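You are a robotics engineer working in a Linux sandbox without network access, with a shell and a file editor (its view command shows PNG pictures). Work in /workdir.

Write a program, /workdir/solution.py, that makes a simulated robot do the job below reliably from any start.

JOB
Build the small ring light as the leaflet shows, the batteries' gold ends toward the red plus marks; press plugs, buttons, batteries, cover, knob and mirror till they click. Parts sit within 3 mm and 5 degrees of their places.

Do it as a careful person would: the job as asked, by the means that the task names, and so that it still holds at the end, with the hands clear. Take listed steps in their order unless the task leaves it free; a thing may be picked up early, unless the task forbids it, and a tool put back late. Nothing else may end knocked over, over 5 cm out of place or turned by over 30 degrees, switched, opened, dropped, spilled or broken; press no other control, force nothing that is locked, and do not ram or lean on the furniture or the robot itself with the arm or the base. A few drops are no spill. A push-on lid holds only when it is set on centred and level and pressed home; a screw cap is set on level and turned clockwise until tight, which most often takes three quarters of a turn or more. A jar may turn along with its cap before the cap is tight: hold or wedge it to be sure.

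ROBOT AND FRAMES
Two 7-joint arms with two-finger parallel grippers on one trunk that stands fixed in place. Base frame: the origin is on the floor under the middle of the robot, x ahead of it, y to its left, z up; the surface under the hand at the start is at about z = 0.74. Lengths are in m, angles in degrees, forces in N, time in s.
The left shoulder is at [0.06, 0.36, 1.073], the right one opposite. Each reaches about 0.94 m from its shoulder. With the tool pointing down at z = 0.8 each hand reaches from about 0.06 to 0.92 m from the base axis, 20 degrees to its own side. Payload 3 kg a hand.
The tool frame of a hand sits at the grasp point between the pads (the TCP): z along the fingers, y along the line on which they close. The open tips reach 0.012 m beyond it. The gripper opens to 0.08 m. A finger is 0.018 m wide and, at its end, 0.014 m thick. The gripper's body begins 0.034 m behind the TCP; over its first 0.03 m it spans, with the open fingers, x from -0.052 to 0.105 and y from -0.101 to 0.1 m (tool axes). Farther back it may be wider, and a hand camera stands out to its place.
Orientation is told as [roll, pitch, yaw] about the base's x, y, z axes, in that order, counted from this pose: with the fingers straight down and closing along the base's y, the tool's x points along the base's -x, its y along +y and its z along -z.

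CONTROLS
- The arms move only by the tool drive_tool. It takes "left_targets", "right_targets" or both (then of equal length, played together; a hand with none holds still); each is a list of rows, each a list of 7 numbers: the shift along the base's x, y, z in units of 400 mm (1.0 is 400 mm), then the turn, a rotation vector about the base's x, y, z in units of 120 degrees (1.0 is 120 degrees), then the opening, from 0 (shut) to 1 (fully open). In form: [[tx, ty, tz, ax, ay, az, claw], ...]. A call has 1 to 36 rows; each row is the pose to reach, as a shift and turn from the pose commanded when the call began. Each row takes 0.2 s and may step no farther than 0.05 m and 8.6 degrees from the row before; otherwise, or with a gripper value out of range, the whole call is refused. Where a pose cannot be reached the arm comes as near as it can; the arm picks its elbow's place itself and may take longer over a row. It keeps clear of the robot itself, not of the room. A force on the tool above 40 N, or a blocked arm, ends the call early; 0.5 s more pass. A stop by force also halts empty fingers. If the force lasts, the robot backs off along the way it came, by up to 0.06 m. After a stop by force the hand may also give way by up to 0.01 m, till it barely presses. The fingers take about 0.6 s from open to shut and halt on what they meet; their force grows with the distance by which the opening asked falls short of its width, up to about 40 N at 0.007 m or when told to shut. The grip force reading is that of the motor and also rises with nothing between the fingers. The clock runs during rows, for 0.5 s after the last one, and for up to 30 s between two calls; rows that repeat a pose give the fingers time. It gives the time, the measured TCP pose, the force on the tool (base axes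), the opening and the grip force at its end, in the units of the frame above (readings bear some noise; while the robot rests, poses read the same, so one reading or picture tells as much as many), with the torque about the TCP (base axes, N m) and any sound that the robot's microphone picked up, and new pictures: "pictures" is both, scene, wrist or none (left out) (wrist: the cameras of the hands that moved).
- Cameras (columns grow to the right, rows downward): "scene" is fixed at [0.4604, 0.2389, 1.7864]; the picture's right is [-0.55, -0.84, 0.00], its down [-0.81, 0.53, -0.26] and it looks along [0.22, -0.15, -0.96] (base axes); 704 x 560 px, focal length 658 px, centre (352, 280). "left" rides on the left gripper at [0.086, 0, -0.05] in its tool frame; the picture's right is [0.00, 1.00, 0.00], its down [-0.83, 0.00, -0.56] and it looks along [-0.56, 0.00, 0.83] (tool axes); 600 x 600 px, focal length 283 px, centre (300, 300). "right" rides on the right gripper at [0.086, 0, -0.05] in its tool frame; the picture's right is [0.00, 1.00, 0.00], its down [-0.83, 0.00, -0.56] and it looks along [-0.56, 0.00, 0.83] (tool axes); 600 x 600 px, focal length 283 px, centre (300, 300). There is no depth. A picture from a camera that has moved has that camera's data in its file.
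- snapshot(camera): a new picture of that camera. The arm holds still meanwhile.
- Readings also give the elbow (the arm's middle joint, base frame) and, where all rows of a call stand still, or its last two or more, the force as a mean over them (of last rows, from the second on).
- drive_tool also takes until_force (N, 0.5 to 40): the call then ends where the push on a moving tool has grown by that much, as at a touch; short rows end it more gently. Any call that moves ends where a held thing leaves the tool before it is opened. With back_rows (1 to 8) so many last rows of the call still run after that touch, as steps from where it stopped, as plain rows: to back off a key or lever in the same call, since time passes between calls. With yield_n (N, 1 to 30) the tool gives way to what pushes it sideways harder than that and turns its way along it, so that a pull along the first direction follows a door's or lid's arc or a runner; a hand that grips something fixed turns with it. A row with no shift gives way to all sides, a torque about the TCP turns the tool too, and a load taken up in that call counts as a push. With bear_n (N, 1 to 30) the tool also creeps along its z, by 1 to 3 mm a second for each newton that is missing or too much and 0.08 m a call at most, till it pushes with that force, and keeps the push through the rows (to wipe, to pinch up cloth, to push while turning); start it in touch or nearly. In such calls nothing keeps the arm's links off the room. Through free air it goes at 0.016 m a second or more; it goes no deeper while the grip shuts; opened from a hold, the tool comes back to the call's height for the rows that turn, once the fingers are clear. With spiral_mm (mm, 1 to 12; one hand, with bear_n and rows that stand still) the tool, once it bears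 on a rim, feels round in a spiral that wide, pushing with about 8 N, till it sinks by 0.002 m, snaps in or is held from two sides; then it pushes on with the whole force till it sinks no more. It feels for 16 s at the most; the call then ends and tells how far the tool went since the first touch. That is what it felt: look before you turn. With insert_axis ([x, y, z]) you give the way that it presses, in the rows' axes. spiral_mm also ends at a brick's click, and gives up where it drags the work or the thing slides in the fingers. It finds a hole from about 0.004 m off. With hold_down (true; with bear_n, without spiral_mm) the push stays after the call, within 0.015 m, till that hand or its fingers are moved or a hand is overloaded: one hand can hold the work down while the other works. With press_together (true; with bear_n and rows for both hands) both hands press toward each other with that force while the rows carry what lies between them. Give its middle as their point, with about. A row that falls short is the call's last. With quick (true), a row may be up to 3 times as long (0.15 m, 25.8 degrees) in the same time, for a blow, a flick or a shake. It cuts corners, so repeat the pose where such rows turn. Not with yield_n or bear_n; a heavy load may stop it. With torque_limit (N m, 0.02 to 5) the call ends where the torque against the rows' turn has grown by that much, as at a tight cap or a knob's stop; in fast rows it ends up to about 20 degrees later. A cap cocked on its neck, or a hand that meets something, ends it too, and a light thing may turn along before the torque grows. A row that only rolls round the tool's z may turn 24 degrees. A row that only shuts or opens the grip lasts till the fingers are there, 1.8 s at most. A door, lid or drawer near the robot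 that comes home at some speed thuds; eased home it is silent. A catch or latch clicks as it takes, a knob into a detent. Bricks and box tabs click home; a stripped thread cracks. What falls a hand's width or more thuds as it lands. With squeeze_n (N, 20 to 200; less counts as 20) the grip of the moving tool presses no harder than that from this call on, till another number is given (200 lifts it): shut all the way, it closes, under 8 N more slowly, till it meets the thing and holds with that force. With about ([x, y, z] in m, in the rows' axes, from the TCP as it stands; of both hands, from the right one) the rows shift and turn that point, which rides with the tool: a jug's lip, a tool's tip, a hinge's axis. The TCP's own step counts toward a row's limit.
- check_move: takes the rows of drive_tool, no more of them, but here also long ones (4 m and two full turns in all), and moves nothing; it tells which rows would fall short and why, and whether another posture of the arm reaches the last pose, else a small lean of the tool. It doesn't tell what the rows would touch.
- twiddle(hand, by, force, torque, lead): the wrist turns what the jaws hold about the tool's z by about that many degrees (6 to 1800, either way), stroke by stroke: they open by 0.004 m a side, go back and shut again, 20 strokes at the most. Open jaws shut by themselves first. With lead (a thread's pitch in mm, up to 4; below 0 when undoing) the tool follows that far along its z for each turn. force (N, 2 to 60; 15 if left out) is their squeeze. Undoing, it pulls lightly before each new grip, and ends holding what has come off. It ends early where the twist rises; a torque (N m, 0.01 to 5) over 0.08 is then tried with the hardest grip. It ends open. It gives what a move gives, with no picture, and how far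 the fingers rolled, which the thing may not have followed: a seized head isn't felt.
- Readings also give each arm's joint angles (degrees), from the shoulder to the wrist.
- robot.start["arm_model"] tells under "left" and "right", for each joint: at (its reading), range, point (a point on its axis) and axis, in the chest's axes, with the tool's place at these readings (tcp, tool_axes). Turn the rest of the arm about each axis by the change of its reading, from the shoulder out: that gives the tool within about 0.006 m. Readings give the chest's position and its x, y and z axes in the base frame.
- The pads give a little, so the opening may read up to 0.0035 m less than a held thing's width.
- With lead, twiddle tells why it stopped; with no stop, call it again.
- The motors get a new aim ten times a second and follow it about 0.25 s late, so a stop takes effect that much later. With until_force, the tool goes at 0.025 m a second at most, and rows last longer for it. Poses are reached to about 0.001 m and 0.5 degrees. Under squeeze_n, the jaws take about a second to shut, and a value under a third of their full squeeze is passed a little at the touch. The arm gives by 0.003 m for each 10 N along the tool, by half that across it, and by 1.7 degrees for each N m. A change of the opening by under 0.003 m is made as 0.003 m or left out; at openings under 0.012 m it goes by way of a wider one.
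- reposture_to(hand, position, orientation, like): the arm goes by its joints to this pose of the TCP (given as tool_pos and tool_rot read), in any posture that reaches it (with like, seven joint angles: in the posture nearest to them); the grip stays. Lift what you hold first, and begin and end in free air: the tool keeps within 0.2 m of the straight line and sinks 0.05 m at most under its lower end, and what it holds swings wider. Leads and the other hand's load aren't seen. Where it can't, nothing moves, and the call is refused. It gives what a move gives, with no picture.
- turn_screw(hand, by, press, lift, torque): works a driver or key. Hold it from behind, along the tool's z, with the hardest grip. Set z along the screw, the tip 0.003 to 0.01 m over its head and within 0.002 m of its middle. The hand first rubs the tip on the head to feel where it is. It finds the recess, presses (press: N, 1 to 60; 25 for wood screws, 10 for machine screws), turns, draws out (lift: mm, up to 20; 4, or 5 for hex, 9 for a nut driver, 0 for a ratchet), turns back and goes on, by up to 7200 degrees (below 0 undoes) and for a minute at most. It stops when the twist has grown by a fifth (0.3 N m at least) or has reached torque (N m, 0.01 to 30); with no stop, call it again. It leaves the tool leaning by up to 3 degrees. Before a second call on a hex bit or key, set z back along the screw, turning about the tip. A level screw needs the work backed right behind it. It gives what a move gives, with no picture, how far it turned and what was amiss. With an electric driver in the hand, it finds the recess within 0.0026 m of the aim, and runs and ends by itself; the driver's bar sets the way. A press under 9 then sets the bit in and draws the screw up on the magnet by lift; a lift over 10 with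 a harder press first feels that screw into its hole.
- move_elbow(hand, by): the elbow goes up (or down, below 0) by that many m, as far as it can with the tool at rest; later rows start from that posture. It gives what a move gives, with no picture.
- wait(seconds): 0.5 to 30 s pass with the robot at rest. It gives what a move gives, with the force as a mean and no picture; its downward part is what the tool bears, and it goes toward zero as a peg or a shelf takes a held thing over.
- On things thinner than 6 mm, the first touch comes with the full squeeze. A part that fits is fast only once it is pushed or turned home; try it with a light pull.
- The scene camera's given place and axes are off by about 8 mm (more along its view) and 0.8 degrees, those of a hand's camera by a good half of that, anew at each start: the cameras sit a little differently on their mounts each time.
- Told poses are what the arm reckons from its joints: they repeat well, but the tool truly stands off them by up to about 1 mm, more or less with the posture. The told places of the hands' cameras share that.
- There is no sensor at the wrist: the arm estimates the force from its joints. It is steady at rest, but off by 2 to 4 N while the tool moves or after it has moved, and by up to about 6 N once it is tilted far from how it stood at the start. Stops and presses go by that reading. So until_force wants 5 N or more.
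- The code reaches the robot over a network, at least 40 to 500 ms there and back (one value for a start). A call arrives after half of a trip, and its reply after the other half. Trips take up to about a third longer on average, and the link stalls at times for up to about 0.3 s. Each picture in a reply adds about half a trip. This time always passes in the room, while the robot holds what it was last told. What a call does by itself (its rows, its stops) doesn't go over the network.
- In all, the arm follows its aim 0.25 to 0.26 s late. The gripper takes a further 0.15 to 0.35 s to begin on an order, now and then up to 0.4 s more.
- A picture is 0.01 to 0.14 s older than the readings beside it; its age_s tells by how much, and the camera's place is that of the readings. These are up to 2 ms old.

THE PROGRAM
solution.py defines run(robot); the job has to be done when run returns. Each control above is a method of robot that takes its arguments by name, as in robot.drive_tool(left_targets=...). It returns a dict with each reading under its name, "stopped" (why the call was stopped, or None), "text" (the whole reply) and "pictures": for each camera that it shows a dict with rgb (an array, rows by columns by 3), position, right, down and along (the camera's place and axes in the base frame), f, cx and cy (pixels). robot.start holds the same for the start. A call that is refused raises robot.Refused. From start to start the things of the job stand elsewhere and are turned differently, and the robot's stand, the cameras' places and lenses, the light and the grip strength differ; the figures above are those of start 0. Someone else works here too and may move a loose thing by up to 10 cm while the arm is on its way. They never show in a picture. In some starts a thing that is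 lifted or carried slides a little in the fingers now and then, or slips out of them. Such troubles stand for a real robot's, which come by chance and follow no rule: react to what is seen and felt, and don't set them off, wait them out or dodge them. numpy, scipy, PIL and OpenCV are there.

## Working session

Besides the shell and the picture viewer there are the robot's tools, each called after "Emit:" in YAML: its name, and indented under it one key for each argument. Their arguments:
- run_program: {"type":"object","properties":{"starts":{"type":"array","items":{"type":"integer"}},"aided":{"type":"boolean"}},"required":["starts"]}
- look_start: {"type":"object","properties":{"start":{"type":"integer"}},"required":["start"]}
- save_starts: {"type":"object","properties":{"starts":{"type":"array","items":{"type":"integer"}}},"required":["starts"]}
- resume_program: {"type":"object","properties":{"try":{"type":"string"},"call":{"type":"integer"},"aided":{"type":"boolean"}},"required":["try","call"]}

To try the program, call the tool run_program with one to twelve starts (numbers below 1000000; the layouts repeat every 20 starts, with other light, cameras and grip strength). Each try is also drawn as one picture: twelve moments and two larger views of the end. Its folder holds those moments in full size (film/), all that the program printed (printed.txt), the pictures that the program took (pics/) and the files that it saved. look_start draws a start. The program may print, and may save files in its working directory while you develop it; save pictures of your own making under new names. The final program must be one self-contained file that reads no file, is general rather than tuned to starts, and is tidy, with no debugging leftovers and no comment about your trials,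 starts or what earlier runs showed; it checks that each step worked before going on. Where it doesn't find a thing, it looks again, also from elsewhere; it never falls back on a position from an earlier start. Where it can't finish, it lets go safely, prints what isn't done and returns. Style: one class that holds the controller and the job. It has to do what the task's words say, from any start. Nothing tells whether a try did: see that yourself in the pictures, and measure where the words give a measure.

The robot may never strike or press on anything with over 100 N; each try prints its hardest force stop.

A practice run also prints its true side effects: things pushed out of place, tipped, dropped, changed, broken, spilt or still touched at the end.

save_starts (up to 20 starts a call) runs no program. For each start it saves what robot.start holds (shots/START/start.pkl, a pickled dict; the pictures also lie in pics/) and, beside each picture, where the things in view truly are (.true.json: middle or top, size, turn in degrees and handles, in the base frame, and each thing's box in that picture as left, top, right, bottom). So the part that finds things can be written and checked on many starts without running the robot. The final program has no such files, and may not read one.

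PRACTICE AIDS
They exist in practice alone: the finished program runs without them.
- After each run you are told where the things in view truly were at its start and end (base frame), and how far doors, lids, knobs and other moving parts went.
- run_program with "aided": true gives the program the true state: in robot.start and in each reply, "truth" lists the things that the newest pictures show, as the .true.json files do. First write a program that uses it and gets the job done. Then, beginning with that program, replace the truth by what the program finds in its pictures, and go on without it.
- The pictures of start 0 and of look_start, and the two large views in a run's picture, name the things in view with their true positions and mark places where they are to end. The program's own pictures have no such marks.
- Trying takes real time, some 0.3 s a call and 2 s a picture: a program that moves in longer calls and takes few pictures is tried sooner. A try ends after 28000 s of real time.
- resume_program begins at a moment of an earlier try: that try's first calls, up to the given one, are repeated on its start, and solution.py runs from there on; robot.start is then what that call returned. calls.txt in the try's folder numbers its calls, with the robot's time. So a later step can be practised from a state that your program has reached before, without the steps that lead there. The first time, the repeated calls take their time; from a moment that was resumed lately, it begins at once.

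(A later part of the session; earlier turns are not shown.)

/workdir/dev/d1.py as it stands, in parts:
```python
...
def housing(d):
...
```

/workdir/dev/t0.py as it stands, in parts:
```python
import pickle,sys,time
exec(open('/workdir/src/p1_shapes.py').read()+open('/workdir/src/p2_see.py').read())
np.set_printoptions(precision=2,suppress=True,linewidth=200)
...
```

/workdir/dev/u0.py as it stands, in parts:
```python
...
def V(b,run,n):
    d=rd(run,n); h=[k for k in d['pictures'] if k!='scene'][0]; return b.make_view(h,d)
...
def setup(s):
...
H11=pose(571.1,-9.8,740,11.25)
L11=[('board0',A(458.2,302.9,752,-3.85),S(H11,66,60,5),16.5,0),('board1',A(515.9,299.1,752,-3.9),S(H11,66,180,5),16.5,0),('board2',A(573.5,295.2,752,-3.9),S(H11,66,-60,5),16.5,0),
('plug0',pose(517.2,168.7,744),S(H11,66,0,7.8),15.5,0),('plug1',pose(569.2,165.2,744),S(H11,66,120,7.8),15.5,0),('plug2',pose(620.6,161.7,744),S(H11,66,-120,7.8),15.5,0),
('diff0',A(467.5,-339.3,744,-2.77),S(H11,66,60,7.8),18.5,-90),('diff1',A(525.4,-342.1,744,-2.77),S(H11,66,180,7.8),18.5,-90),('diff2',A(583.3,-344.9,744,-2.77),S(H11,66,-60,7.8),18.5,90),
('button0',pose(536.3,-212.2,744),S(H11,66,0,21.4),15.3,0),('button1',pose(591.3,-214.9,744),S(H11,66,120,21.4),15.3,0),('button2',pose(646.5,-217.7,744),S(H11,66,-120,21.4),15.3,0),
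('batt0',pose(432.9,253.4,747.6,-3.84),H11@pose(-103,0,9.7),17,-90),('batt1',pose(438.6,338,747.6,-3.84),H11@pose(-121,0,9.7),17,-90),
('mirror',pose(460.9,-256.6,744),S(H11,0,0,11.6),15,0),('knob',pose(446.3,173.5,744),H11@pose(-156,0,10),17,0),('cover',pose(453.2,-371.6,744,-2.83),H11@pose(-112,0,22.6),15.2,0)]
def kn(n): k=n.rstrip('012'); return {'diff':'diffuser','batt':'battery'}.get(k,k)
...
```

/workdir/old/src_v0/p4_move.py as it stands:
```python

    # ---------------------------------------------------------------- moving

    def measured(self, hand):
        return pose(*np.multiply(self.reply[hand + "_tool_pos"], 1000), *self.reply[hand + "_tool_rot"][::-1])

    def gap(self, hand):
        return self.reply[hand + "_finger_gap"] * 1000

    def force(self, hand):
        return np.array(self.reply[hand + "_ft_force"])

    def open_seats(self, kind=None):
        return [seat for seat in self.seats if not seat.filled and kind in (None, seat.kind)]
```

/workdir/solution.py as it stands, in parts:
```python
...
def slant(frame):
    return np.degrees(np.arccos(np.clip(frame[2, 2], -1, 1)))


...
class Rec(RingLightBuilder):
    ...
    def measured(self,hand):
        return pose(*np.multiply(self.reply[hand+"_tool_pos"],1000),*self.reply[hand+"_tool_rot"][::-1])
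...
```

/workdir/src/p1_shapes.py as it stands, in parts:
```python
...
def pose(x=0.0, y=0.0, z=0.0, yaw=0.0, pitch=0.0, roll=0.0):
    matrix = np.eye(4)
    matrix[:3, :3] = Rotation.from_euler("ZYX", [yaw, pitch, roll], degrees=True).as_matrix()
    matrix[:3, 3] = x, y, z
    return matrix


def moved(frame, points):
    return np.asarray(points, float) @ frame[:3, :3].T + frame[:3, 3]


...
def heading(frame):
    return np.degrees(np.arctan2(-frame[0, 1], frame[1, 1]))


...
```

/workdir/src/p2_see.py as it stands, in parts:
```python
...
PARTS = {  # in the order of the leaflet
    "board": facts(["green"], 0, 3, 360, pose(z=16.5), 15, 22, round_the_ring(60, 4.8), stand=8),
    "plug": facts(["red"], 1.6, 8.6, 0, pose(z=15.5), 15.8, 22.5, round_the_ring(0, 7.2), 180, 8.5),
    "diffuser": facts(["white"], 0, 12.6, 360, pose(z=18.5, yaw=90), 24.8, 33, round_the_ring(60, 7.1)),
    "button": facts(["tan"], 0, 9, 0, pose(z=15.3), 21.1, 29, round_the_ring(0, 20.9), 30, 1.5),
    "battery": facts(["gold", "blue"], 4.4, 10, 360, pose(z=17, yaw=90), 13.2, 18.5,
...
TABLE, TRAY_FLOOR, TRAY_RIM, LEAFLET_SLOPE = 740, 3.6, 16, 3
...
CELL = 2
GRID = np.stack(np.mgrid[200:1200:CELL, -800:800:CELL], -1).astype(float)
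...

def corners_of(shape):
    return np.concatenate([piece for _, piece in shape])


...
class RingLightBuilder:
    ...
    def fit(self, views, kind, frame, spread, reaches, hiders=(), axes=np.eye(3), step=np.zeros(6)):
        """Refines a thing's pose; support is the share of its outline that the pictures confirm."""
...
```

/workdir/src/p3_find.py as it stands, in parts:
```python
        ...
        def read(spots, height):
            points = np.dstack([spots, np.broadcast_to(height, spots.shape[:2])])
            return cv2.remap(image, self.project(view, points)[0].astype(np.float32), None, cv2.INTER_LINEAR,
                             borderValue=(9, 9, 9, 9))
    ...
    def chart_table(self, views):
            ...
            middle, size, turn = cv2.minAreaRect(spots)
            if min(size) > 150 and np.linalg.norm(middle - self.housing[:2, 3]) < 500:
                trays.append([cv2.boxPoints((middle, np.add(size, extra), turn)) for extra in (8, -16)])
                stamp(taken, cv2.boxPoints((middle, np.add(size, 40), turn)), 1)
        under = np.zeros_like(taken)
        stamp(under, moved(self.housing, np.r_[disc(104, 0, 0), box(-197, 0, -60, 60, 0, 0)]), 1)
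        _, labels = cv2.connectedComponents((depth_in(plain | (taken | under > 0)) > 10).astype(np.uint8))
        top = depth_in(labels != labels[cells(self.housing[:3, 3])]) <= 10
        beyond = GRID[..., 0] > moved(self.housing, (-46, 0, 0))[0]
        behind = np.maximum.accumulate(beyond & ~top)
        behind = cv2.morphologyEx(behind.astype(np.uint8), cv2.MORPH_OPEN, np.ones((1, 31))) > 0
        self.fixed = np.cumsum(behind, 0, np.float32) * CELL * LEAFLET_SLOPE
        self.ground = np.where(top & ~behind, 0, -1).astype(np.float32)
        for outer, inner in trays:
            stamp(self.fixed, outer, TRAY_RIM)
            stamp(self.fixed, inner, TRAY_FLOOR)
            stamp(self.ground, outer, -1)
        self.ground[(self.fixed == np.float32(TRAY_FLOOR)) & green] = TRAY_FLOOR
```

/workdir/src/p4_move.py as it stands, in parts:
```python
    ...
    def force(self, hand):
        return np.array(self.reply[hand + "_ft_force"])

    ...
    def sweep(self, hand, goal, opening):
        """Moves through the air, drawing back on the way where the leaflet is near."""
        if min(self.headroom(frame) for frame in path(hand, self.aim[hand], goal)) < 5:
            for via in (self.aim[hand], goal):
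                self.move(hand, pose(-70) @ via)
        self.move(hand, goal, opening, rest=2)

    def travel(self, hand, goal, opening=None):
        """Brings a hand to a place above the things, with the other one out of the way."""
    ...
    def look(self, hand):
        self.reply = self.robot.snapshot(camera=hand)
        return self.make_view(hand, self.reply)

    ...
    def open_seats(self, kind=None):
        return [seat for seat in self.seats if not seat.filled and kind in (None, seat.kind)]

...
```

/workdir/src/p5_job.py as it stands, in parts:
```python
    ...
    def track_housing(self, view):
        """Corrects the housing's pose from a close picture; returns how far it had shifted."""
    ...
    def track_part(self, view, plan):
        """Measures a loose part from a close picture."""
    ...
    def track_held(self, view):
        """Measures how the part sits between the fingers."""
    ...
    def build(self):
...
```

View /workdir/tmp/v.png

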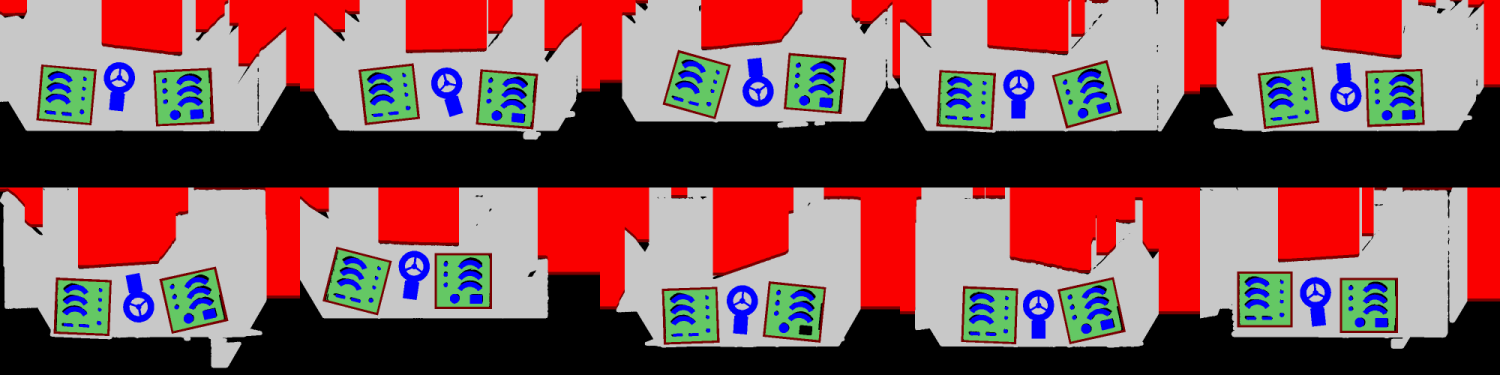

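```bash
cd /workdir; python3 - <<'E'
p='src/p3_find.py'; s=open(p).read()
s=s.replace('''        beyond = GRID[..., 0] > moved(self.housing, (-46, 0, 0))[0]
        behind = np.maximum.accumulate(beyond & ~top)
        behind = cv2.morphologyEx(behind.astype(np.uint8), cv2.MORPH_OPEN, np.ones((1, 31))) > 0
        self.fixed = np.cumsum(behind, 0, np.float32) * CELL * LEAFLET_SLOPE
        self.ground = np.where(top & ~behind, 0, -1).astype(np.float32)
''','''        beyond = GRID[..., 0] > moved(self.housing, (-46, 0, 0))[0]
        behind = wide_part(~wide_part(~np.maximum.accumulate(beyond & ~top), 30), 80)
        self.fixed = np.cumsum(behind, 0, np.float32) * CELL * LEAFLET_SLOPE
        self.ground = np.where(wide_part(top, 300) & ~behind, 0, -1).astype(np.float32)
''')
open(p,'w').write(s)
p='src/p2_see.py'; s=open(p).read()
s=s.replace('''def corners_of(shape):''','''def wide_part(mask, width):
    """What is left of a mask without the bits that are narrower along y than a width."""
    return cv2.morphologyEx(mask.astype(np.uint8), cv2.MORPH_OPEN, np.ones((1, width // CELL | 1))) > 0


def corners_of(shape):''')
open(p,'w').write(s)
E
cat > dev/u12.py <<'E'
exec(open('u0.py').read())
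b=setup(11); b.housing=H11.copy(); b.table=740
rng=np.random.default_rng(0)
def run_of(n): return '007_start11' if n[:4] in('boar','plug') or n=='diff0' else '008_start11'
for n,P,Sx,gz,gy in L11:
    k=kn(n); known=PARTS[k]; r=run_of(n); t0=time.time()
    seat=min(b.open_seats(k),key=lambda s:np.linalg.norm((H11@s.pose-Sx)[:2,3]))
    v=V(b,r,n+'_0'); o=[]
    for trial in range(3):
        G=P@pose(*rng.normal(0,2,2),0,rng.normal(0,2))
        if k=='board' and trial: G=G@pose(-66)@pose(yaw=8*(-1)**trial)@pose(66)
        part=Record(kind=k,pose=G); b.loose=[part]
        try: b.track_part(v,Record(part=part,heights=b.fixed+3.6)); d=np.linalg.inv(P)@part.pose; o.append(np.r_[d[:3,3],heading(d) if known.period else 0].round(1))
        except RuntimeError as e: o.append('lost')
    t1=time.time()
    v=V(b,r,n+'_1'); g=known.grip@pose(yaw=gy-heading(known.grip)) if known.period==360 else known.grip
    b.held=Record(seat=seat,grip=g,makeshift=False,hand=v.hand); b.track_held(v); d=b.held.grip@np.linalg.inv(g); d=np.linalg.inv(b.held.grip)@g
    b.housing=H11@pose(*rng.normal(0,1,2),0,rng.normal(0,.5)); t2=time.time()
    b.search_housing=lambda n:0
    try: b.track_housing(v)
    except RuntimeError: print('H lost')
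    dh=np.linalg.inv(H11@seat.pose)@b.housing@seat.pose
    print(n,*o,'| held',d[:3,3].round(1),Rotation.from_matrix(d[:3,:3]).as_rotvec(degrees=True).round(1),b.held.makeshift,'| H',dh[:3,3].round(1),heading(dh).round(2),f'{t1-t0:.1f} {t2-t1:.1f} {time.time()-t2:.1f}')
    b.held=None
    if not known.snug:
        v=V(b,r,n+'_3'); seen=b.fit([v], seat.kind, b.housing @ seat.pose, (2, 2, 2, 2, 2, 2), (5, 3, 2, 1.5)); print('    in seat',seen.step.round(1),seen.support.round(2))
    seat.filled=True
E
cd dev; OMP_NUM_THREADS=1 python3 u12.py
```

```text
board0 [-0.3 -0.1 -0.5 -0.1] [-0.3 -0.1 -0.5 -0.1] [-0.3 -0.1 -0.5 -0.1] | held [ 0.  -0.1 -0.6] [ 0.1 -0.6  0. ] False | H [-0.2  0.3 -0. ] 0.09 1.6 0.1 0.4
    in seat [ 1.1  0.4 -0.4 -0.3 -0.3 -0.5] 0.62
board1 [-0.  -0.6 -0.5 -0. ] [-0.  -0.6 -0.5 -0. ] [-0.  -0.6 -0.5 -0. ] | held [ 0.5 -0.2 -0.6] [0.4 0.  0.3] False | H [ 0.3 -0.2 -0. ] 0.12 1.6 0.1 0.4
    in seat [-0.7 -0.1 -0.5 -0.1 -0.1 -0.3] 0.65
board2 [ 0.2 -0.5 -0.2 -0.1] [ 0.2 -0.5 -0.2 -0.1] [ 0.2 -0.5 -0.2 -0.1] | held [ 0.   0.1 -0.6] [ 0.1 -0.3 -0.6] False | H [-0.1 -0.2 -0.1] 0.11 1.6 0.1 0.5
    in seat [ 0.9 -0.4 -0.2 -0.1 -0.1 -0.2] 0.74
plug0 [-0.6 -0.  -0.4  0. ] [-0.6 -0.1 -0.4  0. ] [-0.6 -0.  -0.4  0. ] | held [-0.2 -0.  -0. ] [0.  0.1 0. ] False | H [ 0.1  0.1 -0.1] 0.17 0.1 0.0 0.4
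plug1 [-0.8 -0.3 -0.5  0. ] [-0.8 -0.3 -0.4  0. ] [-0.9 -0.3 -0.4  0. ] | held [-0.2 -0.  -0. ] [-0.   0.1  0. ] False | H [ 0.4  0.1 -0.1] -0.23 0.1 0.0 0.3
plug2 [-0.1 -0.3 -0.4  0. ] [-0.  -0.3 -0.4  0. ] [ 0.  -0.2 -0.5  0. ] | held [-0.7 -0.   0. ] [-0.   0.1  0. ] False | H [ 0.6 -0.7 -0.1] -0.15 0.1 0.0 0.3
diff0 [-0.3  0.1 -0.7 -0.1] [-0.3  0.1 -0.7 -0.1] [-0.3  0.1 -0.7 -0. ] | held [-0.3  0.6 -0.2] [0.5 0.2 0.3] False | H [-0.7  0.5  0.6] 0.21 0.4 0.1 0.5
    in seat [ 0.7  0.7 -1.3 -0.7 -0.9  0.4] 0.82
diff1 [-0.5 -0.1 -0.8 -0.1] [-0.5 -0.2 -0.8 -0.1] [-0.5 -0.1 -0.8 -0.1] | held [-0.1  0.5  0.1] [ 0.   0.3 -0.5] False | H [0.1 0.2 0.5] 0.11 0.4 0.1 0.4
    in seat [-0.8  0.5 -0.7  0.3 -1.1 -0.4] 0.78
diff2 [-0.5 -0.5 -0.5 -0.2] [-0.5 -0.5 -0.6 -0.2] [-0.5 -0.5 -0.5 -0.2] | held [-0.6 -0.7 -0.1] [-0.1  0.5  0.1] False | H [ 0.  -0.3  0.3] 0.17 0.4 0.2 0.5
    in seat [ 0.2 -0.2 -1.1  1.1  0.4 -0.9] 0.85
button0 [ 0.3 -0.2 -0.4  0. ] [ 0.3 -0.1 -0.4  0. ] [ 0.4 -0.2 -0.4  0. ] | held [-0.1 -0.1  0.1] [ 0.  -0.1  0. ] False | H [0.1 0.8 0.4] 1.12 0.1 0.0 0.5
button1 [-0.2 -0.1 -0.4  0. ] [-0.3 -0.1 -0.4  0. ] [-0.3 -0.1 -0.4  0. ] | held [0.6 0.1 0.2] [-0.  -0.1 -0. ] False | H [-0.1  0.5  0.5] 0.36 0.1 0.0 0.5
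button2 [-0.2  0.1 -0.4  0. ] [-0.2  0.1 -0.4  0. ] [-0.2  0.1 -0.4  0. ] | held [ 0.4 -0.1  0.2] [ 0.  -0.1  0. ] False | H [-1.1  0.   0.4] -0.26 0.1 0.1 0.5
batt0 [-0.4 -0.3 -0.5 -0. ] [-0.4 -0.2 -0.5  0.1] [-0.4 -0.3 -0.5  0. ] | held [0.6 0.  0. ] [-0.   0.3 -0.1] False | H [1.1 0.6 0. ] -0.17 0.2 0.0 0.5
batt1 [ 0.5 -0.1 -0.5  0.1] [ 0.5 -0.1 -0.5 -0.1] [ 0.5 -0.1 -0.5  0.1] | held [-0.2 -0.  -0.2] [-0.   0.4  0. ] False | H [ 0.7 -1.  -0.1] 0.28 0.3 0.0 0.4
mirror [ 0.8 -0.2 -0.2  0. ] [ 0.9 -0.2 -0.2  0. ] [ 0.9 -0.2 -0.2  0. ] | held [ 1.6 -0.   0.2] [0.1 0.  0. ] False | H [ 0.5 -0.3  0.1] 0.13 0.2 0.1 0.5
knob [-0.2 -0.  -0.4  0. ] [-0.2 -0.  -0.4  0. ] [-0.2 -0.  -0.4  0. ] | held [-0.1 -0.   0.2] [-0.  -0.2 -0. ] False | H [ 0.1 -0.5  0.2] 0.21 0.1 0.0 0.4
cover [ 0.9  0.1 -0.3  0.1] [ 0.9  0.1 -0.3  0.1] [ 0.9  0.1 -0.3  0.1] | held [ 0.3 -0.  -2.1] [-0.1 -5.1  0. ] False | H [-0.5  0.3  0.6] -0.13 0.1 0.1 0.4
```

```bash
cd /workdir; cat > dev/tail.py <<'E'


# ---- development logging
import pickle as _pk, time as _tm, sys as _sys, traceback as _tb
np.set_printoptions(precision=2, suppress=True, linewidth=220)
_LOG = open("log.txt", "w", buffering=1)
def _p(*a): print(*a, file=_LOG)
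def _f(F): return f"[{F[0,3]:.1f} {F[1,3]:.1f} {F[2,3]:.1f} y{heading(F):.1f} s{slant(F):.1f}]"
class Dev(RingLightBuilder):
    n = 0; low = False
    def look(self, hand):
        v = super().look(hand); self.n += 1
        st = {k: getattr(self, k) for k in ("mount", "white", "table", "housing", "seats", "loose", "held")}
        _pk.dump((self.reply, st), open(f"v{self.n:03d}.pkl", "wb"))
        _p(f"  look v{self.n:03d} {hand} {_f(v.tool)} t={self.reply['time_s']} from {_sys._getframe(1).f_code.co_name} q={self.reply[hand+'_joint angles']}")
        return v
    def chart_table(self, views):
        super().chart_table(views); _pk.dump((self.fixed, self.ground), open("chart.pkl", "wb"))
    def adjust_mount(self, hand, views, housing):
        r = super().adjust_mount(hand, views, housing); _p("  mount", hand, _f(housing), _f(r[0]), round(r[1], 2)); return r
    def refit(self, views, kind, frame, *a, **k):
        r = super().refit(views, kind, frame, *a, **k); _p(f"    refit {kind} in {_sys._getframe(1).f_code.co_name} {_f(r.pose)} step {r.step} sup {r.support:.2f}"); return r
    def fit(self, views, kind, frame, *a, **k):
        r = super().fit(views, kind, frame, *a, **k)
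        if _sys._getframe(1).f_code.co_name not in ("refit", "find"): _p(f"    fit {kind} {_f(r.pose)} step {r.step} sup {r.support:.2f}")
        return r
    def find(self, view, kind, *a, **k):
        r = super().find(view, kind, *a, **k)
        if r: _p(f"    find {kind}", *[f"{_f(t.pose)} {t.merit:.2f}" for t in r])
        return r
    def plan(self, kind):
        t = _tm.time(); r = super().plan(kind); _p(f"PLAN {kind} {r.hand} cost {r.cost:.1f} at {_f(r.lying @ r.grip)} makeshift {r.makeshift} cpu {_tm.time()-t:.1f}"); return r
    def better_place(self, *a):
        r = super().better_place(*a)
        if r.any(): _p("SLIDE", r)
        return r
    def free_spot(self, held):
        t = _tm.time(); r = super().free_spot(held); _p(f"SPOT {_f(r)} cpu {_tm.time()-t:.1f}"); return r
    def move(self, hand, goal, *a, **k):
        super().move(hand, goal, *a, **k)
        if self.low is not False:
            o = (self.measured(hand) - self.low)[:3, 3]; F = self.force(hand)
            self.tr.append(f"{o[2]:.1f}({o[0]:.1f},{o[1]:.1f})F{F[2]:.0f}" + (f"/{F[0]:.0f},{F[1]:.0f}" if F[2] > 6 else "") + ("*" + str(self.reply["heard"]) if self.reply.get("heard") else ""))
        elif self.reply.get("heard"): _p("    heard", self.reply["heard"], "in", _sys._getframe(1).f_code.co_name)
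    def lower(self, hand, goal, *a, **k):
        self.low, self.tr = goal, []
        try: r = super().lower(hand, goal, *a, **k)
        finally: self.low = False; _p("    lower", _f(goal), " ".join(self.tr))
        _p("    ->", r, "gap", round(self.gap(hand), 1)); return r
    def grasp(self, hand, frame, gap):
        try: super().grasp(hand, frame, gap)
        finally: _p(f"    grasp off {(self.measured(hand)-frame)[:3,3]} gap {self.gap(hand):.1f} F {self.force(hand)} grip {self.reply[hand+'_finger_force']}")
    def attempt(self, *steps):
        try:
            for step in steps: step()
        except (RuntimeError, self.robot.Refused) as t:
            w = ">".join(f.name for f in _tb.extract_tb(t.__traceback__)[1:])
            _p("TROUBLE", t, w); print("T:", str(t)[:70]); return False
        return True
def run(robot):
    Dev(robot).build(); _p("END")
E
cat > build.sh <<'E'
#!/bin/bash
cd /workdir
if [ "$1" = final ]; then cat src/p*.py > solution.py; else cat src/p*.py dev/tail.py > solution.py; fi
python3 -m py_compile solution.py && wc -l solution.py
E
chmod +x build.sh; ./build.sh; python3 -m pyflakes solution.py 2>&1 | head
```

```text
1134 solution.py
python3.13: No module named pyflakes
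```

Emit:
run_program:
  starts: [11,6]

```text
start 11: the program crashed; ended at 4 s after 3 calls; force stops 0; side effects: none; picture: runs/010_start11/film.png
truly, at the start (base frame, m): ring light housing middle [0.525, -0.019, 0.753], turned -79.0 degrees; curved lamp board middle [0.628, 0.29, 0.757], turned -94.0 degrees; curved diffuser middle [0.637, -0.348, 0.75], turned -93.0 degrees; curved lamp board middle [0.57, 0.295, 0.757], turned -94.0 degrees; curved diffuser middle [0.579, -0.345, 0.75], turned -93.0 degrees; curved lamp board middle [0.512, 0.299, 0.757], turned -94.0 degrees; curved diffuser middle [0.521, -0.342, 0.75], turned -93.0 degrees; link plug middle [0.62, 0.161, 0.748], turned -94.0 degrees; lock button middle [0.645, -0.219, 0.749], turned -93.0 degrees; link plug middle [0.568, 0.164, 0.748], turned -94.0 degrees; lock button middle [0.59, -0.216, 0.749], turned -93.0 degrees; link plug middle [0.517, 0.168, 0.748], turned -94.0 degrees; lock button middle [0.535, -0.213, 0.749], turned -93.0 degrees; blue battery middle [0.438, 0.337, 0.755], turned -94.0 degrees; blue battery middle [0.432, 0.252, 0.755], turned -94.0 degrees; battery cover middle [0.452, -0.372, 0.749], turned -93.0 degrees
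truly, at the end (base frame, m): ring light housing middle [0.525, -0.019, 0.753], turned -79.0 degrees; curved lamp board middle [0.628, 0.29, 0.757], turned -94.0 degrees; curved diffuser middle [0.637, -0.348, 0.75], turned -93.0 degrees; curved lamp board middle [0.57, 0.295, 0.757], turned -94.0 degrees; curved diffuser middle [0.579, -0.345, 0.75], turned -93.0 degrees; curved lamp board middle [0.512, 0.299, 0.757], turned -94.0 degrees; curved diffuser middle [0.521, -0.342, 0.75], turned -93.0 degrees; link plug middle [0.62, 0.161, 0.748], turned -94.0 degrees; lock button middle [0.645, -0.219, 0.749], turned -93.0 degrees; link plug middle [0.568, 0.164, 0.748], turned -94.0 degrees; lock button middle [0.59, -0.216, 0.749], turned -93.0 degrees; link plug middle [0.517, 0.168, 0.748], turned -94.0 degrees; lock button middle [0.535, -0.213, 0.749], turned -93.0 degrees; blue battery middle [0.438, 0.337, 0.755], turned -94.0 degrees; blue battery middle [0.432, 0.252, 0.755], turned -94.0 degrees; battery cover middle [0.452, -0.372, 0.749], turned -93.0 degrees
Traceback (most recent call last):
  File "solution.py", line 1134, in run
    Dev(robot).build(); _p("END")
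    ~~~~~~~~~~~~~~~~^^
  File "solution.py", line 1061, in build
    self.attempt(self.get_clear, self.advance)
    ~~~~~~~~~~~~^^^^^^^^^^^^^^^^^^^^^^^^^^^^^^
  File "solution.py", line 1128, in attempt
    for step in steps: step()
                       ~~~~^^
  File "solution.py", line 1030, in advance
    return self.survey()
           ~~~~~~~~~~~^^
  File "solution.py", line 806, in survey
    views.append(self.look(hand))
                 ~~~~~~~~~^^^^^^
  File "solution.py", line 1085, in look
    v = super().look(hand); self.n += 1
  File "solution.py", line 638, in look
    return self.make_view(hand, self.reply)
           ~~~~~~~~~~~~~~^^^^^^^^^^^^^^^^^^
  File "solution.py", line 286, in make_view
    tool[:3, 3] = np.multiply(reply[hand + "_tool_pos"], 1000)
                              ~~~~~^^^^^^^^^^^^^^^^^^^^
KeyError: 'left_tool_pos'

start 6: the program crashed; ended at 5 s after 3 calls; force stops 0; side effects: none; picture: runs/010_start6/film.png
truly, at the start (base frame, m): ring light housing middle [0.732, 0.196, 0.753], turned -98.0 degrees; curved lamp board middle [0.796, 0.503, 0.757], turned -104.0 degrees; curved diffuser middle [0.787, -0.108, 0.75], turned -90.0 degrees; curved lamp board middle [0.74, 0.518, 0.757], turned -104.0 degrees; curved diffuser middle [0.729, -0.108, 0.75], turned -90.0 degrees; curved lamp board middle [0.684, 0.532, 0.757], turned -104.0 degrees; curved diffuser middle [0.671, -0.107, 0.75], turned -90.0 degrees; link plug middle [0.766, 0.377, 0.748], turned -104.0 degrees; lock button middle [0.789, 0.022, 0.749], turned -90.0 degrees; link plug middle [0.715, 0.39, 0.748], turned -104.0 degrees; lock button middle [0.734, 0.022, 0.749], turned -90.0 degrees; link plug middle [0.665, 0.403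, 0.748], turned -104.0 degrees; lock button middle [0.679, 0.022, 0.749], turned -90.0 degrees; blue battery middle [0.618, 0.583, 0.755], turned -104.0 degrees; blue battery middle [0.597, 0.501, 0.755], turned -104.0 degrees; battery cover middle [0.603, -0.14, 0.749], turned -90.0 degrees
truly, at the end (base frame, m): ring light housing middle [0.732, 0.196, 0.753], turned -98.0 degrees; curved lamp board middle [0.796, 0.503, 0.757], turned -104.0 degrees; curved diffuser middle [0.787, -0.108, 0.75], turned -90.0 degrees; curved lamp board middle [0.74, 0.518, 0.757], turned -104.0 degrees; curved diffuser middle [0.729, -0.108, 0.75], turned -90.0 degrees; curved lamp board middle [0.684, 0.532, 0.757], turned -104.0 degrees; curved diffuser middle [0.671, -0.107, 0.75], turned -90.0 degrees; link plug middle [0.766, 0.377, 0.748], turned -104.0 degrees; lock button middle [0.789, 0.022, 0.749], turned -90.0 degrees; link plug middle [0.715, 0.39, 0.748], turned -104.0 degrees; lock button middle [0.734, 0.022, 0.749], turned -90.0 degrees; link plug middle [0.665, 0.403, 0.748], turned -104.0 degrees; lock button middle [0.679, 0.022, 0.749], turned -90.0 degrees; blue battery middle [0.618, 0.583, 0.755], turned -104.0 degrees; blue battery middle [0.597, 0.501, 0.755], turned -104.0 degrees; battery cover middle [0.603, -0.14, 0.749], turned -90.0 degrees
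Traceback (most recent call last):
  File "solution.py", line 1134, in run
    Dev(robot).build(); _p("END")
    ~~~~~~~~~~~~~~~~^^
  File "solution.py", line 1061, in build
    self.attempt(self.get_clear, self.advance)
    ~~~~~~~~~~~~^^^^^^^^^^^^^^^^^^^^^^^^^^^^^^
  File "solution.py", line 1128, in attempt
    for step in steps: step()
                       ~~~~^^
  File "solution.py", line 1030, in advance
    return self.survey()
           ~~~~~~~~~~~^^
  File "solution.py", line 806, in survey
    views.append(self.look(hand))
                 ~~~~~~~~~^^^^^^
  File "solution.py", line 1085, in look
    v = super().look(hand); self.n += 1
  File "solution.py", line 638, in look
    return self.make_view(hand, self.reply)
           ~~~~~~~~~~~~~~^^^^^^^^^^^^^^^^^^
  File "solution.py", line 286, in make_view
    tool[:3, 3] = np.multiply(reply[hand + "_tool_pos"], 1000)
                              ~~~~~^^^^^^^^^^^^^^^^^^^^
KeyError: 'left_tool_pos'
```

```bash
cd /workdir; python3 - <<'E'
p='src/p4_move.py'; s=open(p).read()
s=s.replace('''        self.reply = self.robot.snapshot(camera=hand)
''','''        self.move(hand, self.aim[hand], pictures="wrist")
''').replace("self.move(hand, goal, opening, rest=2)\n\n    def travel","self.move(hand, goal, opening, rest=1)\n\n    def travel")
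open(p,'w').write(s)
E
./build.sh
```

```text
1134 solution.py
```

Emit:
run_program:
  starts: [11,6]

```text
start 11: the program ran to its end; ended at 946 s after 649 calls; force stops 0; side effects: none; picture: runs/011_start11/film.png
truly, at the start (base frame, m): ring light housing middle [0.525, -0.019, 0.753], turned -79.0 degrees; curved lamp board middle [0.628, 0.29, 0.757], turned -94.0 degrees; curved diffuser middle [0.637, -0.348, 0.75], turned -93.0 degrees; curved lamp board middle [0.57, 0.295, 0.757], turned -94.0 degrees; curved diffuser middle [0.579, -0.345, 0.75], turned -93.0 degrees; curved lamp board middle [0.512, 0.299, 0.757], turned -94.0 degrees; curved diffuser middle [0.521, -0.342, 0.75], turned -93.0 degrees; link plug middle [0.62, 0.161, 0.748], turned -94.0 degrees; lock button middle [0.645, -0.219, 0.749], turned -93.0 degrees; link plug middle [0.568, 0.164, 0.748], turned -94.0 degrees; lock button middle [0.59, -0.216, 0.749], turned -93.0 degrees; link plug middle [0.517, 0.168, 0.748], turned -94.0 degrees; lock button middle [0.535, -0.213, 0.749], turned -93.0 degrees; blue battery middle [0.438, 0.337, 0.755], turned -94.0 degrees; blue battery middle [0.432, 0.252, 0.755], turned -94.0 degrees; battery cover middle [0.452, -0.372, 0.749], turned -93.0 degrees
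truly, at the end (base frame, m): ring light housing middle [0.519, -0.021, 0.753], turned -78.0 degrees; curved lamp board middle [0.602, -0.052, 0.75], turned -138.0 degrees; curved diffuser middle [0.512, -0.022, 0.754], turned 101.0 degrees; curved lamp board middle [0.582, 0.039, 0.75], turned -18.0 degrees; curved diffuser middle [0.582, 0.039, 0.754], turned -18.0 degrees; curved lamp board middle [0.511, -0.022, 0.75], turned 101.0 degrees; curved diffuser middle [0.602, -0.052, 0.754], turned -138.0 degrees; link plug middle [0.521, 0.038, 0.753], turned -127.0 degrees; lock button middle [0.521, 0.038, 0.766], turned -56.0 degrees; lock button middle [0.63, 0.002, 0.766], turned -60.0 degrees; link plug middle [0.544, -0.074, 0.752], turned -67.0 degrees; lock button middle [0.544, -0.074, 0.766], turned -49.0 degrees; blue battery middle [0.447, -0.036, 0.757], turned -78.0 degrees; blue battery middle [0.465, -0.032, 0.757], turned -79.0 degrees; battery cover middle [0.455, -0.034, 0.764], turned -78.0 degrees; small round mirror middle [0.565, -0.011, 0.757], turned -47.0 degrees
T: the fingers closed to 27.8 mm instead of 24.8 mm
T: the fingers closed to 27.8 mm instead of 24.8 mm
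T: the fingers closed to 27.8 mm instead of 24.8 mm
T: the fingers closed to 27.8 mm instead of 24.8 mm
T: the fingers closed to 27.8 mm instead of 24.8 mm
T: the fingers closed to 27.8 mm instead of 24.8 mm
T: the fingers closed to 27.8 mm instead of 24.8 mm
T: the fingers closed to 27.8 mm instead of 24.8 mm
T: the fingers closed to 27.8 mm instead of 24.8 mm
T: the fingers closed to 27.8 mm instead of 24.8 mm
T: the fingers closed to 27.7 mm instead of 24.8 mm
T: the right hand did not arrive: stopped in row 8 (right hand): the held
T: the button was not where it had been
T: the button was not where it had been
T: the button was not where it had been
T: the mirror was not where it had been
T: the cover was not where it had been
The ring light is built.

start 6: the program ran to its end; ended at 249 s after 137 calls; force stops 0; side effects: none; picture: runs/011_start6/film.png
truly, at the start (base frame, m): ring light housing middle [0.732, 0.196, 0.753], turned -98.0 degrees; curved lamp board middle [0.796, 0.503, 0.757], turned -104.0 degrees; curved diffuser middle [0.787, -0.108, 0.75], turned -90.0 degrees; curved lamp board middle [0.74, 0.518, 0.757], turned -104.0 degrees; curved diffuser middle [0.729, -0.108, 0.75], turned -90.0 degrees; curved lamp board middle [0.684, 0.532, 0.757], turned -104.0 degrees; curved diffuser middle [0.671, -0.107, 0.75], turned -90.0 degrees; link plug middle [0.766, 0.377, 0.748], turned -104.0 degrees; lock button middle [0.789, 0.022, 0.749], turned -90.0 degrees; link plug middle [0.715, 0.39, 0.748], turned -104.0 degrees; lock button middle [0.734, 0.022, 0.749], turned -90.0 degrees; link plug middle [0.665, 0.403, 0.748], turned -104.0 degrees; lock button middle [0.679, 0.022, 0.749], turned -90.0 degrees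; blue battery middle [0.618, 0.583, 0.755], turned -104.0 degrees; blue battery middle [0.597, 0.501, 0.755], turned -104.0 degrees; battery cover middle [0.603, -0.14, 0.749], turned -90.0 degrees
truly, at the end (base frame, m): ring light housing middle [0.737, 0.205, 0.753], turned -94.0 degrees; curved lamp board middle [0.796, 0.503, 0.757], turned -104.0 degrees; curved diffuser middle [0.787, -0.108, 0.75], turned -90.0 degrees; curved lamp board middle [0.74, 0.518, 0.757], turned -104.0 degrees; curved diffuser middle [0.729, -0.108, 0.75], turned -90.0 degrees; curved lamp board middle [0.684, 0.532, 0.757], turned -104.0 degrees; curved diffuser middle [0.671, -0.107, 0.75], turned -90.0 degrees; link plug middle [0.766, 0.377, 0.748], turned -104.0 degrees; lock button middle [0.789, 0.022, 0.749], turned -90.0 degrees; link plug middle [0.715, 0.39, 0.748], turned -104.0 degrees; lock button middle [0.734, 0.022, 0.749], turned -90.0 degrees; link plug middle [0.665, 0.403, 0.748], turned -104.0 degrees; lock button middle [0.679, 0.022, 0.749], turned -90.0 degrees; blue battery middle [0.618, 0.583, 0.755], turned -104.0 degrees; blue battery middle [0.597, 0.501, 0.755], turned -104.0 degrees; battery cover middle [0.603, -0.14, 0.749], turned -90.0 degrees
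T: the fingers closed to 34.3 mm instead of 31 mm
T: the fingers closed to 34.3 mm instead of 31 mm
T: the fingers closed to 34.3 mm instead of 31 mm
T: the fingers closed to 34.3 mm instead of 31 mm
T: the fingers closed to 34.3 mm instead of 31 mm
T: the fingers closed to 34.3 mm instead of 31 mm
T: the fingers closed to 34.3 mm instead of 31 mm
T: the fingers closed to 34.3 mm instead of 31 mm
T: the fingers closed to 34.3 mm instead of 31 mm
T: the fingers closed to 34.3 mm instead of 31 mm
T: the fingers closed to 34.3 mm instead of 31 mm
T: the fingers closed to 34.3 mm instead of 31 mm
T: the fingers closed to 34.3 mm instead of 31 mm
T: the fingers closed to 34.3 mm instead of 31 mm
T: the fingers closed to 34.3 mm instead of 31 mm
Not done: board, board, board, plug, plug, plug, diffuser, diffuser, diffuser, button, button, button, battery, battery, mirror, knob, cover.
```

```bash
cd /workdir; cat runs/011_start11/log.txt | cut -c1-250 | sed 's/ q=.*//' | head -150 | awk 'NR<60 || /TROUB|PLAN|grasp|lower/' | cut -c1-260
```

```text
  look v001 left [400.0 150.1 1049.9 y0.1 s0.2] t=3.9 from survey
    find housing [572.1 -14.4 747.8 y11.2 s0.0] 1.78
  look v002 right [399.6 -150.7 1049.7 y0.1 s0.2] t=11.5 from survey
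    find housing [567.1 -4.6 741.5 y11.7 s0.0] 1.93
  look v003 right [411.6 -264.3 979.6 y0.1 s0.2] t=16.2 from survey
  look v004 right [499.4 -18.3 909.7 y10.8 s0.2] t=19.4 from look_at
  look v005 right [555.0 -12.3 814.8 y-14.1 s0.3] t=22.2 from look_at
  look v006 right [553.7 -2.9 815.1 y35.8 s0.3] t=25.4 from look_at
  look v007 right [545.3 1.8 815.0 y86.0 s0.4] t=28.6 from look_at
  look v008 right [521.8 -49.9 909.5 y60.9 s0.2] t=31.2 from look_at
    find housing [566.6 -10.3 740.9 y11.5 s0.0] 1.83
  mount right [566.6 -10.3 740.0 y11.5 s0.0] [570.9 -9.8 740.5 y11.2 s0.0] 0.83
  look v009 left [415.6 231.3 979.7 y0.1 s0.2] t=39.3 from survey
  look v010 left [526.8 26.9 910.2 y-62.3 s0.3] t=43.1 from look_at
  look v011 left [549.4 -25.4 814.7 y-87.4 s0.2] t=45.8 from look_at
  look v012 left [557.2 -20.9 815.0 y-37.4 s0.4] t=49.0 from look_at
  look v013 left [559.3 -11.6 815.0 y12.3 s0.3] t=52.1 from look_at
  look v014 left [503.3 -3.6 910.1 y-12.2 s0.3] t=54.8 from look_at
    find housing [571.2 -12.1 747.5 y11.0 s0.0] 1.52
  mount left [571.2 -12.1 740.0 y11.0 s0.0] [570.9 -10.0 740.0 y11.4 s0.0] 0.83
    find diffuser [534.8 -343.3 741.4 y-3.1 s0.0] 1.90 [593.7 -346.5 741.0 y-3.0 s0.0] 1.84 [652.4 -349.6 741.0 y-3.0 s0.0] 1.80
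    find button [536.4 -212.4 743.0 y-0.0 s0.0] 1.85 [646.8 -217.8 743.1 y0.0 s0.0] 1.75 [591.4 -215.3 743.4 y0.0 s0.0] 1.73
    find mirror [461.5 -256.8 743.8 y0.0 s0.0] 1.63
    find cover [455.4 -373.5 740.7 y174.8 s0.0] 1.40
    find board [523.8 297.8 752.4 y-4.0 s0.0] 1.59 [582.4 294.0 751.8 y-3.7 s0.0] 1.58 [638.5 289.7 753.1 y-3.3 s0.0] 1.45
    find plug [517.5 168.2 743.5 y0.0 s0.0] 1.84 [569.4 164.8 743.6 y-0.0 s0.0] 1.82 [621.4 161.2 743.6 y-0.0 s0.0] 1.65
    find battery [432.9 253.2 747.7 y-5.3 s0.0] 1.51 [438.7 341.2 747.6 y-4.7 s0.0] 1.41
    find knob [446.2 173.4 743.3 y0.0 s0.0] 1.96
PLAN board left cost 1.2 at [582.4 294.0 768.3 y-3.7 s0.0] makeshift False cpu 0.1
  look v015 left [582.9 294.3 802.2 y-3.8 s0.2] t=69.5 from pick
    refit board in track_part [581.7 294.4 751.6 y-3.8 s0.0] step [-0.7   0.32 -0.13 -0.   -0.   -0.1 ] sup 0.88
    refit board in track_part [582.9 294.5 742.9 y-3.6 s0.0] step [ 0.5   0.53 -0.8   0.    0.    0.09] sup 0.16
    grasp off [-0.11  0.31 -0.38] gap 15.2 F [-1.8  0.2  1.7] grip 26.2
  look v016 left [591.4 52.4 802.0 y71.1 s0.3] t=79.3 from place
    refit board in track_held [591.4 52.2 785.7 y71.3 s0.4] step [-0.1  -0.05  0.16  0.2   0.22  0.16] sup 0.45
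    refit housing in track_housing [571.3 -10.1 740.2 y11.5 s0.0] step [ 0.43 -0.11  0.13 -0.    0.    0.08] sup 0.86
    lower [592.2 52.6 761.4 y71.3 s0.3] 26.2(-0.4,0.2)F1 24.2(-0.3,0.3)F1 22.5(0.3,-0.2)F1 21.3(0.3,-0.6)F1 19.8(-0.3,0.4)F1 18.6(-0.0,-0.4)F2 17.0(0.6,-0.3)F2 15.6(-0.0,0.7)F1 13.8(0.4,0.1)F1 12.2(0.4,0.0)F1 11.0(0.4,-0.1)F2 9.2(0.2,-0.1)F1 8.1(0.2,
    -> (False, np.float64(-0.7856820351383931)) gap 15.2
  look v017 left [591.9 52.4 801.4 y71.1 s0.3] t=106.0 from lies_in
    fit board [592.3 52.1 744.6 y71.0 s0.2] step [-0.03 -0.39 -0.46  0.23 -0.06 -0.46] sup 0.70
PLAN board left cost 1.5 at [523.8 297.8 768.9 y-4.0 s0.0] makeshift False cpu 0.1
  look v018 left [524.7 298.0 801.6 y-4.2 s0.3] t=110.1 from pick
    refit board in track_part [523.7 298.4 751.7 y-3.8 s0.0] step [-0.13  0.61 -0.01 -0.   -0.    0.21] sup 0.88
    refit board in track_part [525.0 298.5 743.0 y-3.7 s0.0] step [ 1.16  0.83 -0.69  0.    0.    0.36] sup 0.16
    grasp off [ 0.76  0.02 -0.11] gap 15.2 F [-1.6  0.6  0.8] grip 26.0
  look v019 left [507.4 -23.3 802.1 y-169.0 s0.2] t=122.5 from place
    refit board in track_held [508.1 -23.1 785.6 y-168.2 s0.4] step [-0.73 -0.11  0.03  0.27  0.05  0.73] sup 0.71
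    refit housing in track_housing [570.7 -9.8 739.9 y11.4 s0.0] step [-0.58  0.34 -0.21 -0.    0.   -0.06] sup 0.84
    lower [505.4 -23.1 761.2 y-169.3 s0.3] 26.0(0.8,-0.2)F-0 24.2(0.0,0.1)F1 23.2(0.2,0.1)F1 21.6(-0.1,0.2)F1 19.6(0.0,0.3)F1 18.3(0.0,0.0)F1 17.3(-0.9,-0.6)F1 15.8(0.1,0.3)F0 14.2(0.1,0.0)F0 12.2(0.1,0.1)F0 11.1(0.1,0.1)F2 9.8(-0.9,-0.4)F2 8.3(-0.4,
    -> (False, np.float64(-0.07623354745442157)) gap 15.2
  look v020 left [504.6 -22.8 802.4 y-169.4 s0.4] t=148.0 from lies_in
    fit board [503.7 -22.6 744.3 y-169.0 s0.0] step [-2.37  0.24 -0.37 -0.02  0.04 -0.42] sup 0.69
PLAN board left cost 0.2 at [638.5 289.7 769.6 y-3.3 s0.0] makeshift False cpu 0.0
  look v021 left [637.9 290.3 802.3 y-3.3 s0.5] t=155.2 from pick
    refit board in track_part [639.4 290.2 751.6 y-3.8 s0.0] step [ 0.9   0.52 -0.08 -0.   -0.   -0.46] sup 0.83
    refit board in track_part [637.6 288.7 744.0 y-4.8 s0.0] step [-0.81 -1.03  0.24  0.   -0.   -1.47] sup 0.11
    grasp off [-0.79 -0.09 -0.04] gap 15.2 F [-1.6  0.   1.8] grip 25.8
  look v022 left [613.9 -59.1 801.9 y-48.7 s0.6] t=164.6 from place
    refit board in track_held [614.6 -59.9 785.3 y-49.1 s0.6] step [ 0.94  0.07 -0.08  0.13 -0.02 -0.42] sup 0.75
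    lower [612.2 -59.4 761.3 y-48.2 s0.1] 26.5(-1.1,0.2)F-0 23.7(0.9,0.2)F1 22.7(-0.2,-0.3)F1 21.2(0.3,-0.2)F1 19.7(0.3,-0.2)F1 18.2(-0.0,0.4)F1 16.5(-0.2,0.2)F1 15.2(-0.0,-0.1)F2 13.5(0.2,-0.1)F1 12.0(-0.0,-0.1)F0 10.3(0.1,-0.1)F0 8.8(-0.0,0.0)F0 7.
PLAN plug right cost 0.2 at [569.4 164.8 759.1 y45.0 s0.0] makeshift False cpu 0.2
    grasp off [-0.02 -0.44 -0.05] gap 15.8 F [ 0.1 -1.4  1.5] grip 26.4
    lower [634.2 2.6 763.0 y11.2 s0.1] 24.3(0.2,-0.3)F0 21.4(-0.1,0.1)F0 19.1(0.2,0.1)F1 18.0(-0.2,0.2)F1 16.9(-0.0,0.1)F0 14.7(-0.2,0.1)F0 13.7(0.1,0.2)F0 11.8(0.1,0.1)F1 10.6(-0.1,0.1)F1 9.2(-0.0,-0.0)F-0 8.1(-0.0,-0.0)F2 7.1(-0.1,0.3)F3 6.9(-0.1,0
PLAN plug left cost 0.2 at [621.4 161.2 759.1 y-15.0 s0.0] makeshift False cpu 0.1
    grasp off [ 0.16 -0.25 -0.73] gap 15.8 F [-1.8  0.8  0.6] grip 26.5
    lower [525.0 39.6 762.6 y-48.7 s0.0] 23.8(0.3,-0.2)F0 21.6(0.5,0.1)F0 20.7(0.4,0.1)F0 18.3(0.3,0.0)F1 17.3(-0.2,-0.8)F1 16.4(0.5,0.1)F2 16.2(0.5,0.0)F4 12.2(0.0,0.1)F0 11.3(-0.1,0.3)F1 9.9(-0.2,0.4)F1 8.2(0.3,-0.4)F1 7.2(0.0,-0.2)F2 6.4(-0.1,-0.1
PLAN plug right cost 0.5 at [517.5 168.2 759.0 y45.0 s0.0] makeshift False cpu 0.1
    grasp off [-0.3   0.18 -0.96] gap 16.1 F [-0.5 -1.4 -0.2] grip 26.6
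    lower [546.5 -71.7 761.6 y71.6 s0.0] 23.3(-0.5,-0.1)F0 21.7(0.4,0.4)F0 20.3(0.3,0.4)F-0 18.4(0.5,0.4)F1 17.3(-0.6,-0.3)F1 15.7(-0.4,-0.1)F1 13.7(0.4,0.3)F-0 12.3(-0.2,-0.1)F0 11.4(-0.2,0.0)F1 9.6(0.1,0.0)F1 8.3(0.0,0.2)F1 7.5(0.2,0.3)F3 7.2(0.2,0
PLAN diffuser right cost 1.7 at [593.7 -346.5 759.5 y-93.0 s0.0] makeshift False cpu 0.1
    grasp off [ 0.52  0.5  -0.29] gap 24.6 F [ 1.3 -0.6  1.2] grip 26.1
    lower [587.6 52.9 766.3 y-18.9 s0.5] 24.1(0.6,0.6)F-0 21.5(-0.5,0.0)F1 20.3(-0.3,-0.1)F0 18.5(-0.2,0.2)F1 17.2(-0.1,0.1)F1 15.8(0.2,0.0)F0 14.2(0.0,0.0)F1 12.9(0.2,-0.1)F0 10.8(0.1,0.1)F0 9.8(0.1,-0.1)F1 7.8(-0.6,-0.5)F1 6.3(-0.2,-0.1)F1 5.3(0.1,
PLAN diffuser right cost 1.8 at [652.4 -349.6 759.5 y-93.0 s0.0] makeshift False cpu 0.1
    grasp off [ 0.29 -0.95  3.18] gap 24.7 F [-0.3 -1.2  6.9] grip 25.9
PLAN diffuser right cost 1.1 at [534.8 -343.3 759.9 y86.9 s0.0] makeshift False cpu 0.0
    grasp off [-0.59 -0.62 -0.92] gap 24.7 F [-0.3 -1.2  1.5] grip 26.3
    lower [610.6 -58.3 765.7 y41.7 s0.2] 23.3(-0.6,-0.9)F-0 22.3(0.1,-0.2)F0 20.8(0.2,-0.1)F0 19.3(0.0,-0.1)F1 17.1(0.0,0.5)F-0 16.0(0.0,0.5)F-0 14.8(0.0,0.6)F0 13.1(0.1,0.4)F1 11.7(-0.2,-0.5)F1 10.2(0.0,-0.6)F0 8.8(-0.5,0.3)F-0 7.2(0.3,-0.1)F-0 5.5(
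PLAN diffuser right cost 37.7 at [668.2 -348.5 760.1 y-85.7 s0.0] makeshift False cpu 0.0
    grasp off [-0.27  0.35  0.82] gap 27.8 F [ 0.  -0.9  0.8] grip 26.1
TROUBLE the fingers closed to 27.8 mm instead of 24.8 mm advance>pick>grasp>grasp
PLAN diffuser right cost 28.7 at [664.9 -349.1 761.8 y-86.1 s0.0] makeshift False cpu 0.1
    grasp off [0.26 0.46 0.22] gap 27.8 F [ 1.6 -0.8  0.5] grip 26.1
TROUBLE the fingers closed to 27.8 mm instead of 24.8 mm advance>pick>grasp>grasp
PLAN diffuser right cost 25.7 at [663.6 -349.1 761.9 y-86.1 s0.0] makeshift False cpu 0.0
    grasp off [0.31 0.7  0.21] gap 27.8 F [ 0.3 -1.5  1. ] grip 26.1
TROUBLE the fingers closed to 27.8 mm instead of 24.8 mm advance>pick>grasp>grasp
PLAN diffuser right cost 25.7 at [662.8 -349.3 761.8 y-86.2 s0.0] makeshift False cpu 0.1
    grasp off [0.26 0.05 0.34] gap 27.8 F [-0.5 -1.7  0.5] grip 25.8
TROUBLE the fingers closed to 27.8 mm instead of 24.8 mm advance>pick>grasp>grasp
PLAN diffuser right cost 19.7 at [661.8 -349.2 761.8 y-86.6 s0.0] makeshift False cpu 0.0
    grasp off [0.14 0.3  0.45] gap 27.8 F [ 0.5 -1.3  0.3] grip 25.5
TROUBLE the fingers closed to 27.8 mm instead of 24.8 mm advance>pick>grasp>grasp
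PLAN diffuser right cost 19.7 at [660.9 -349.3 761.8 y-86.4 s0.0] makeshift False cpu 0.1
    grasp off [-0.96  0.6   0.63] gap 27.8 F [ 1.1 -0.8  0.1] grip 25.7
TROUBLE the fingers closed to 27.8 mm instead of 24.8 mm advance>pick>grasp>grasp
PLAN diffuser right cost 19.7 at [660.1 -349.5 761.9 y-86.4 s0.0] makeshift False cpu 0.0
```

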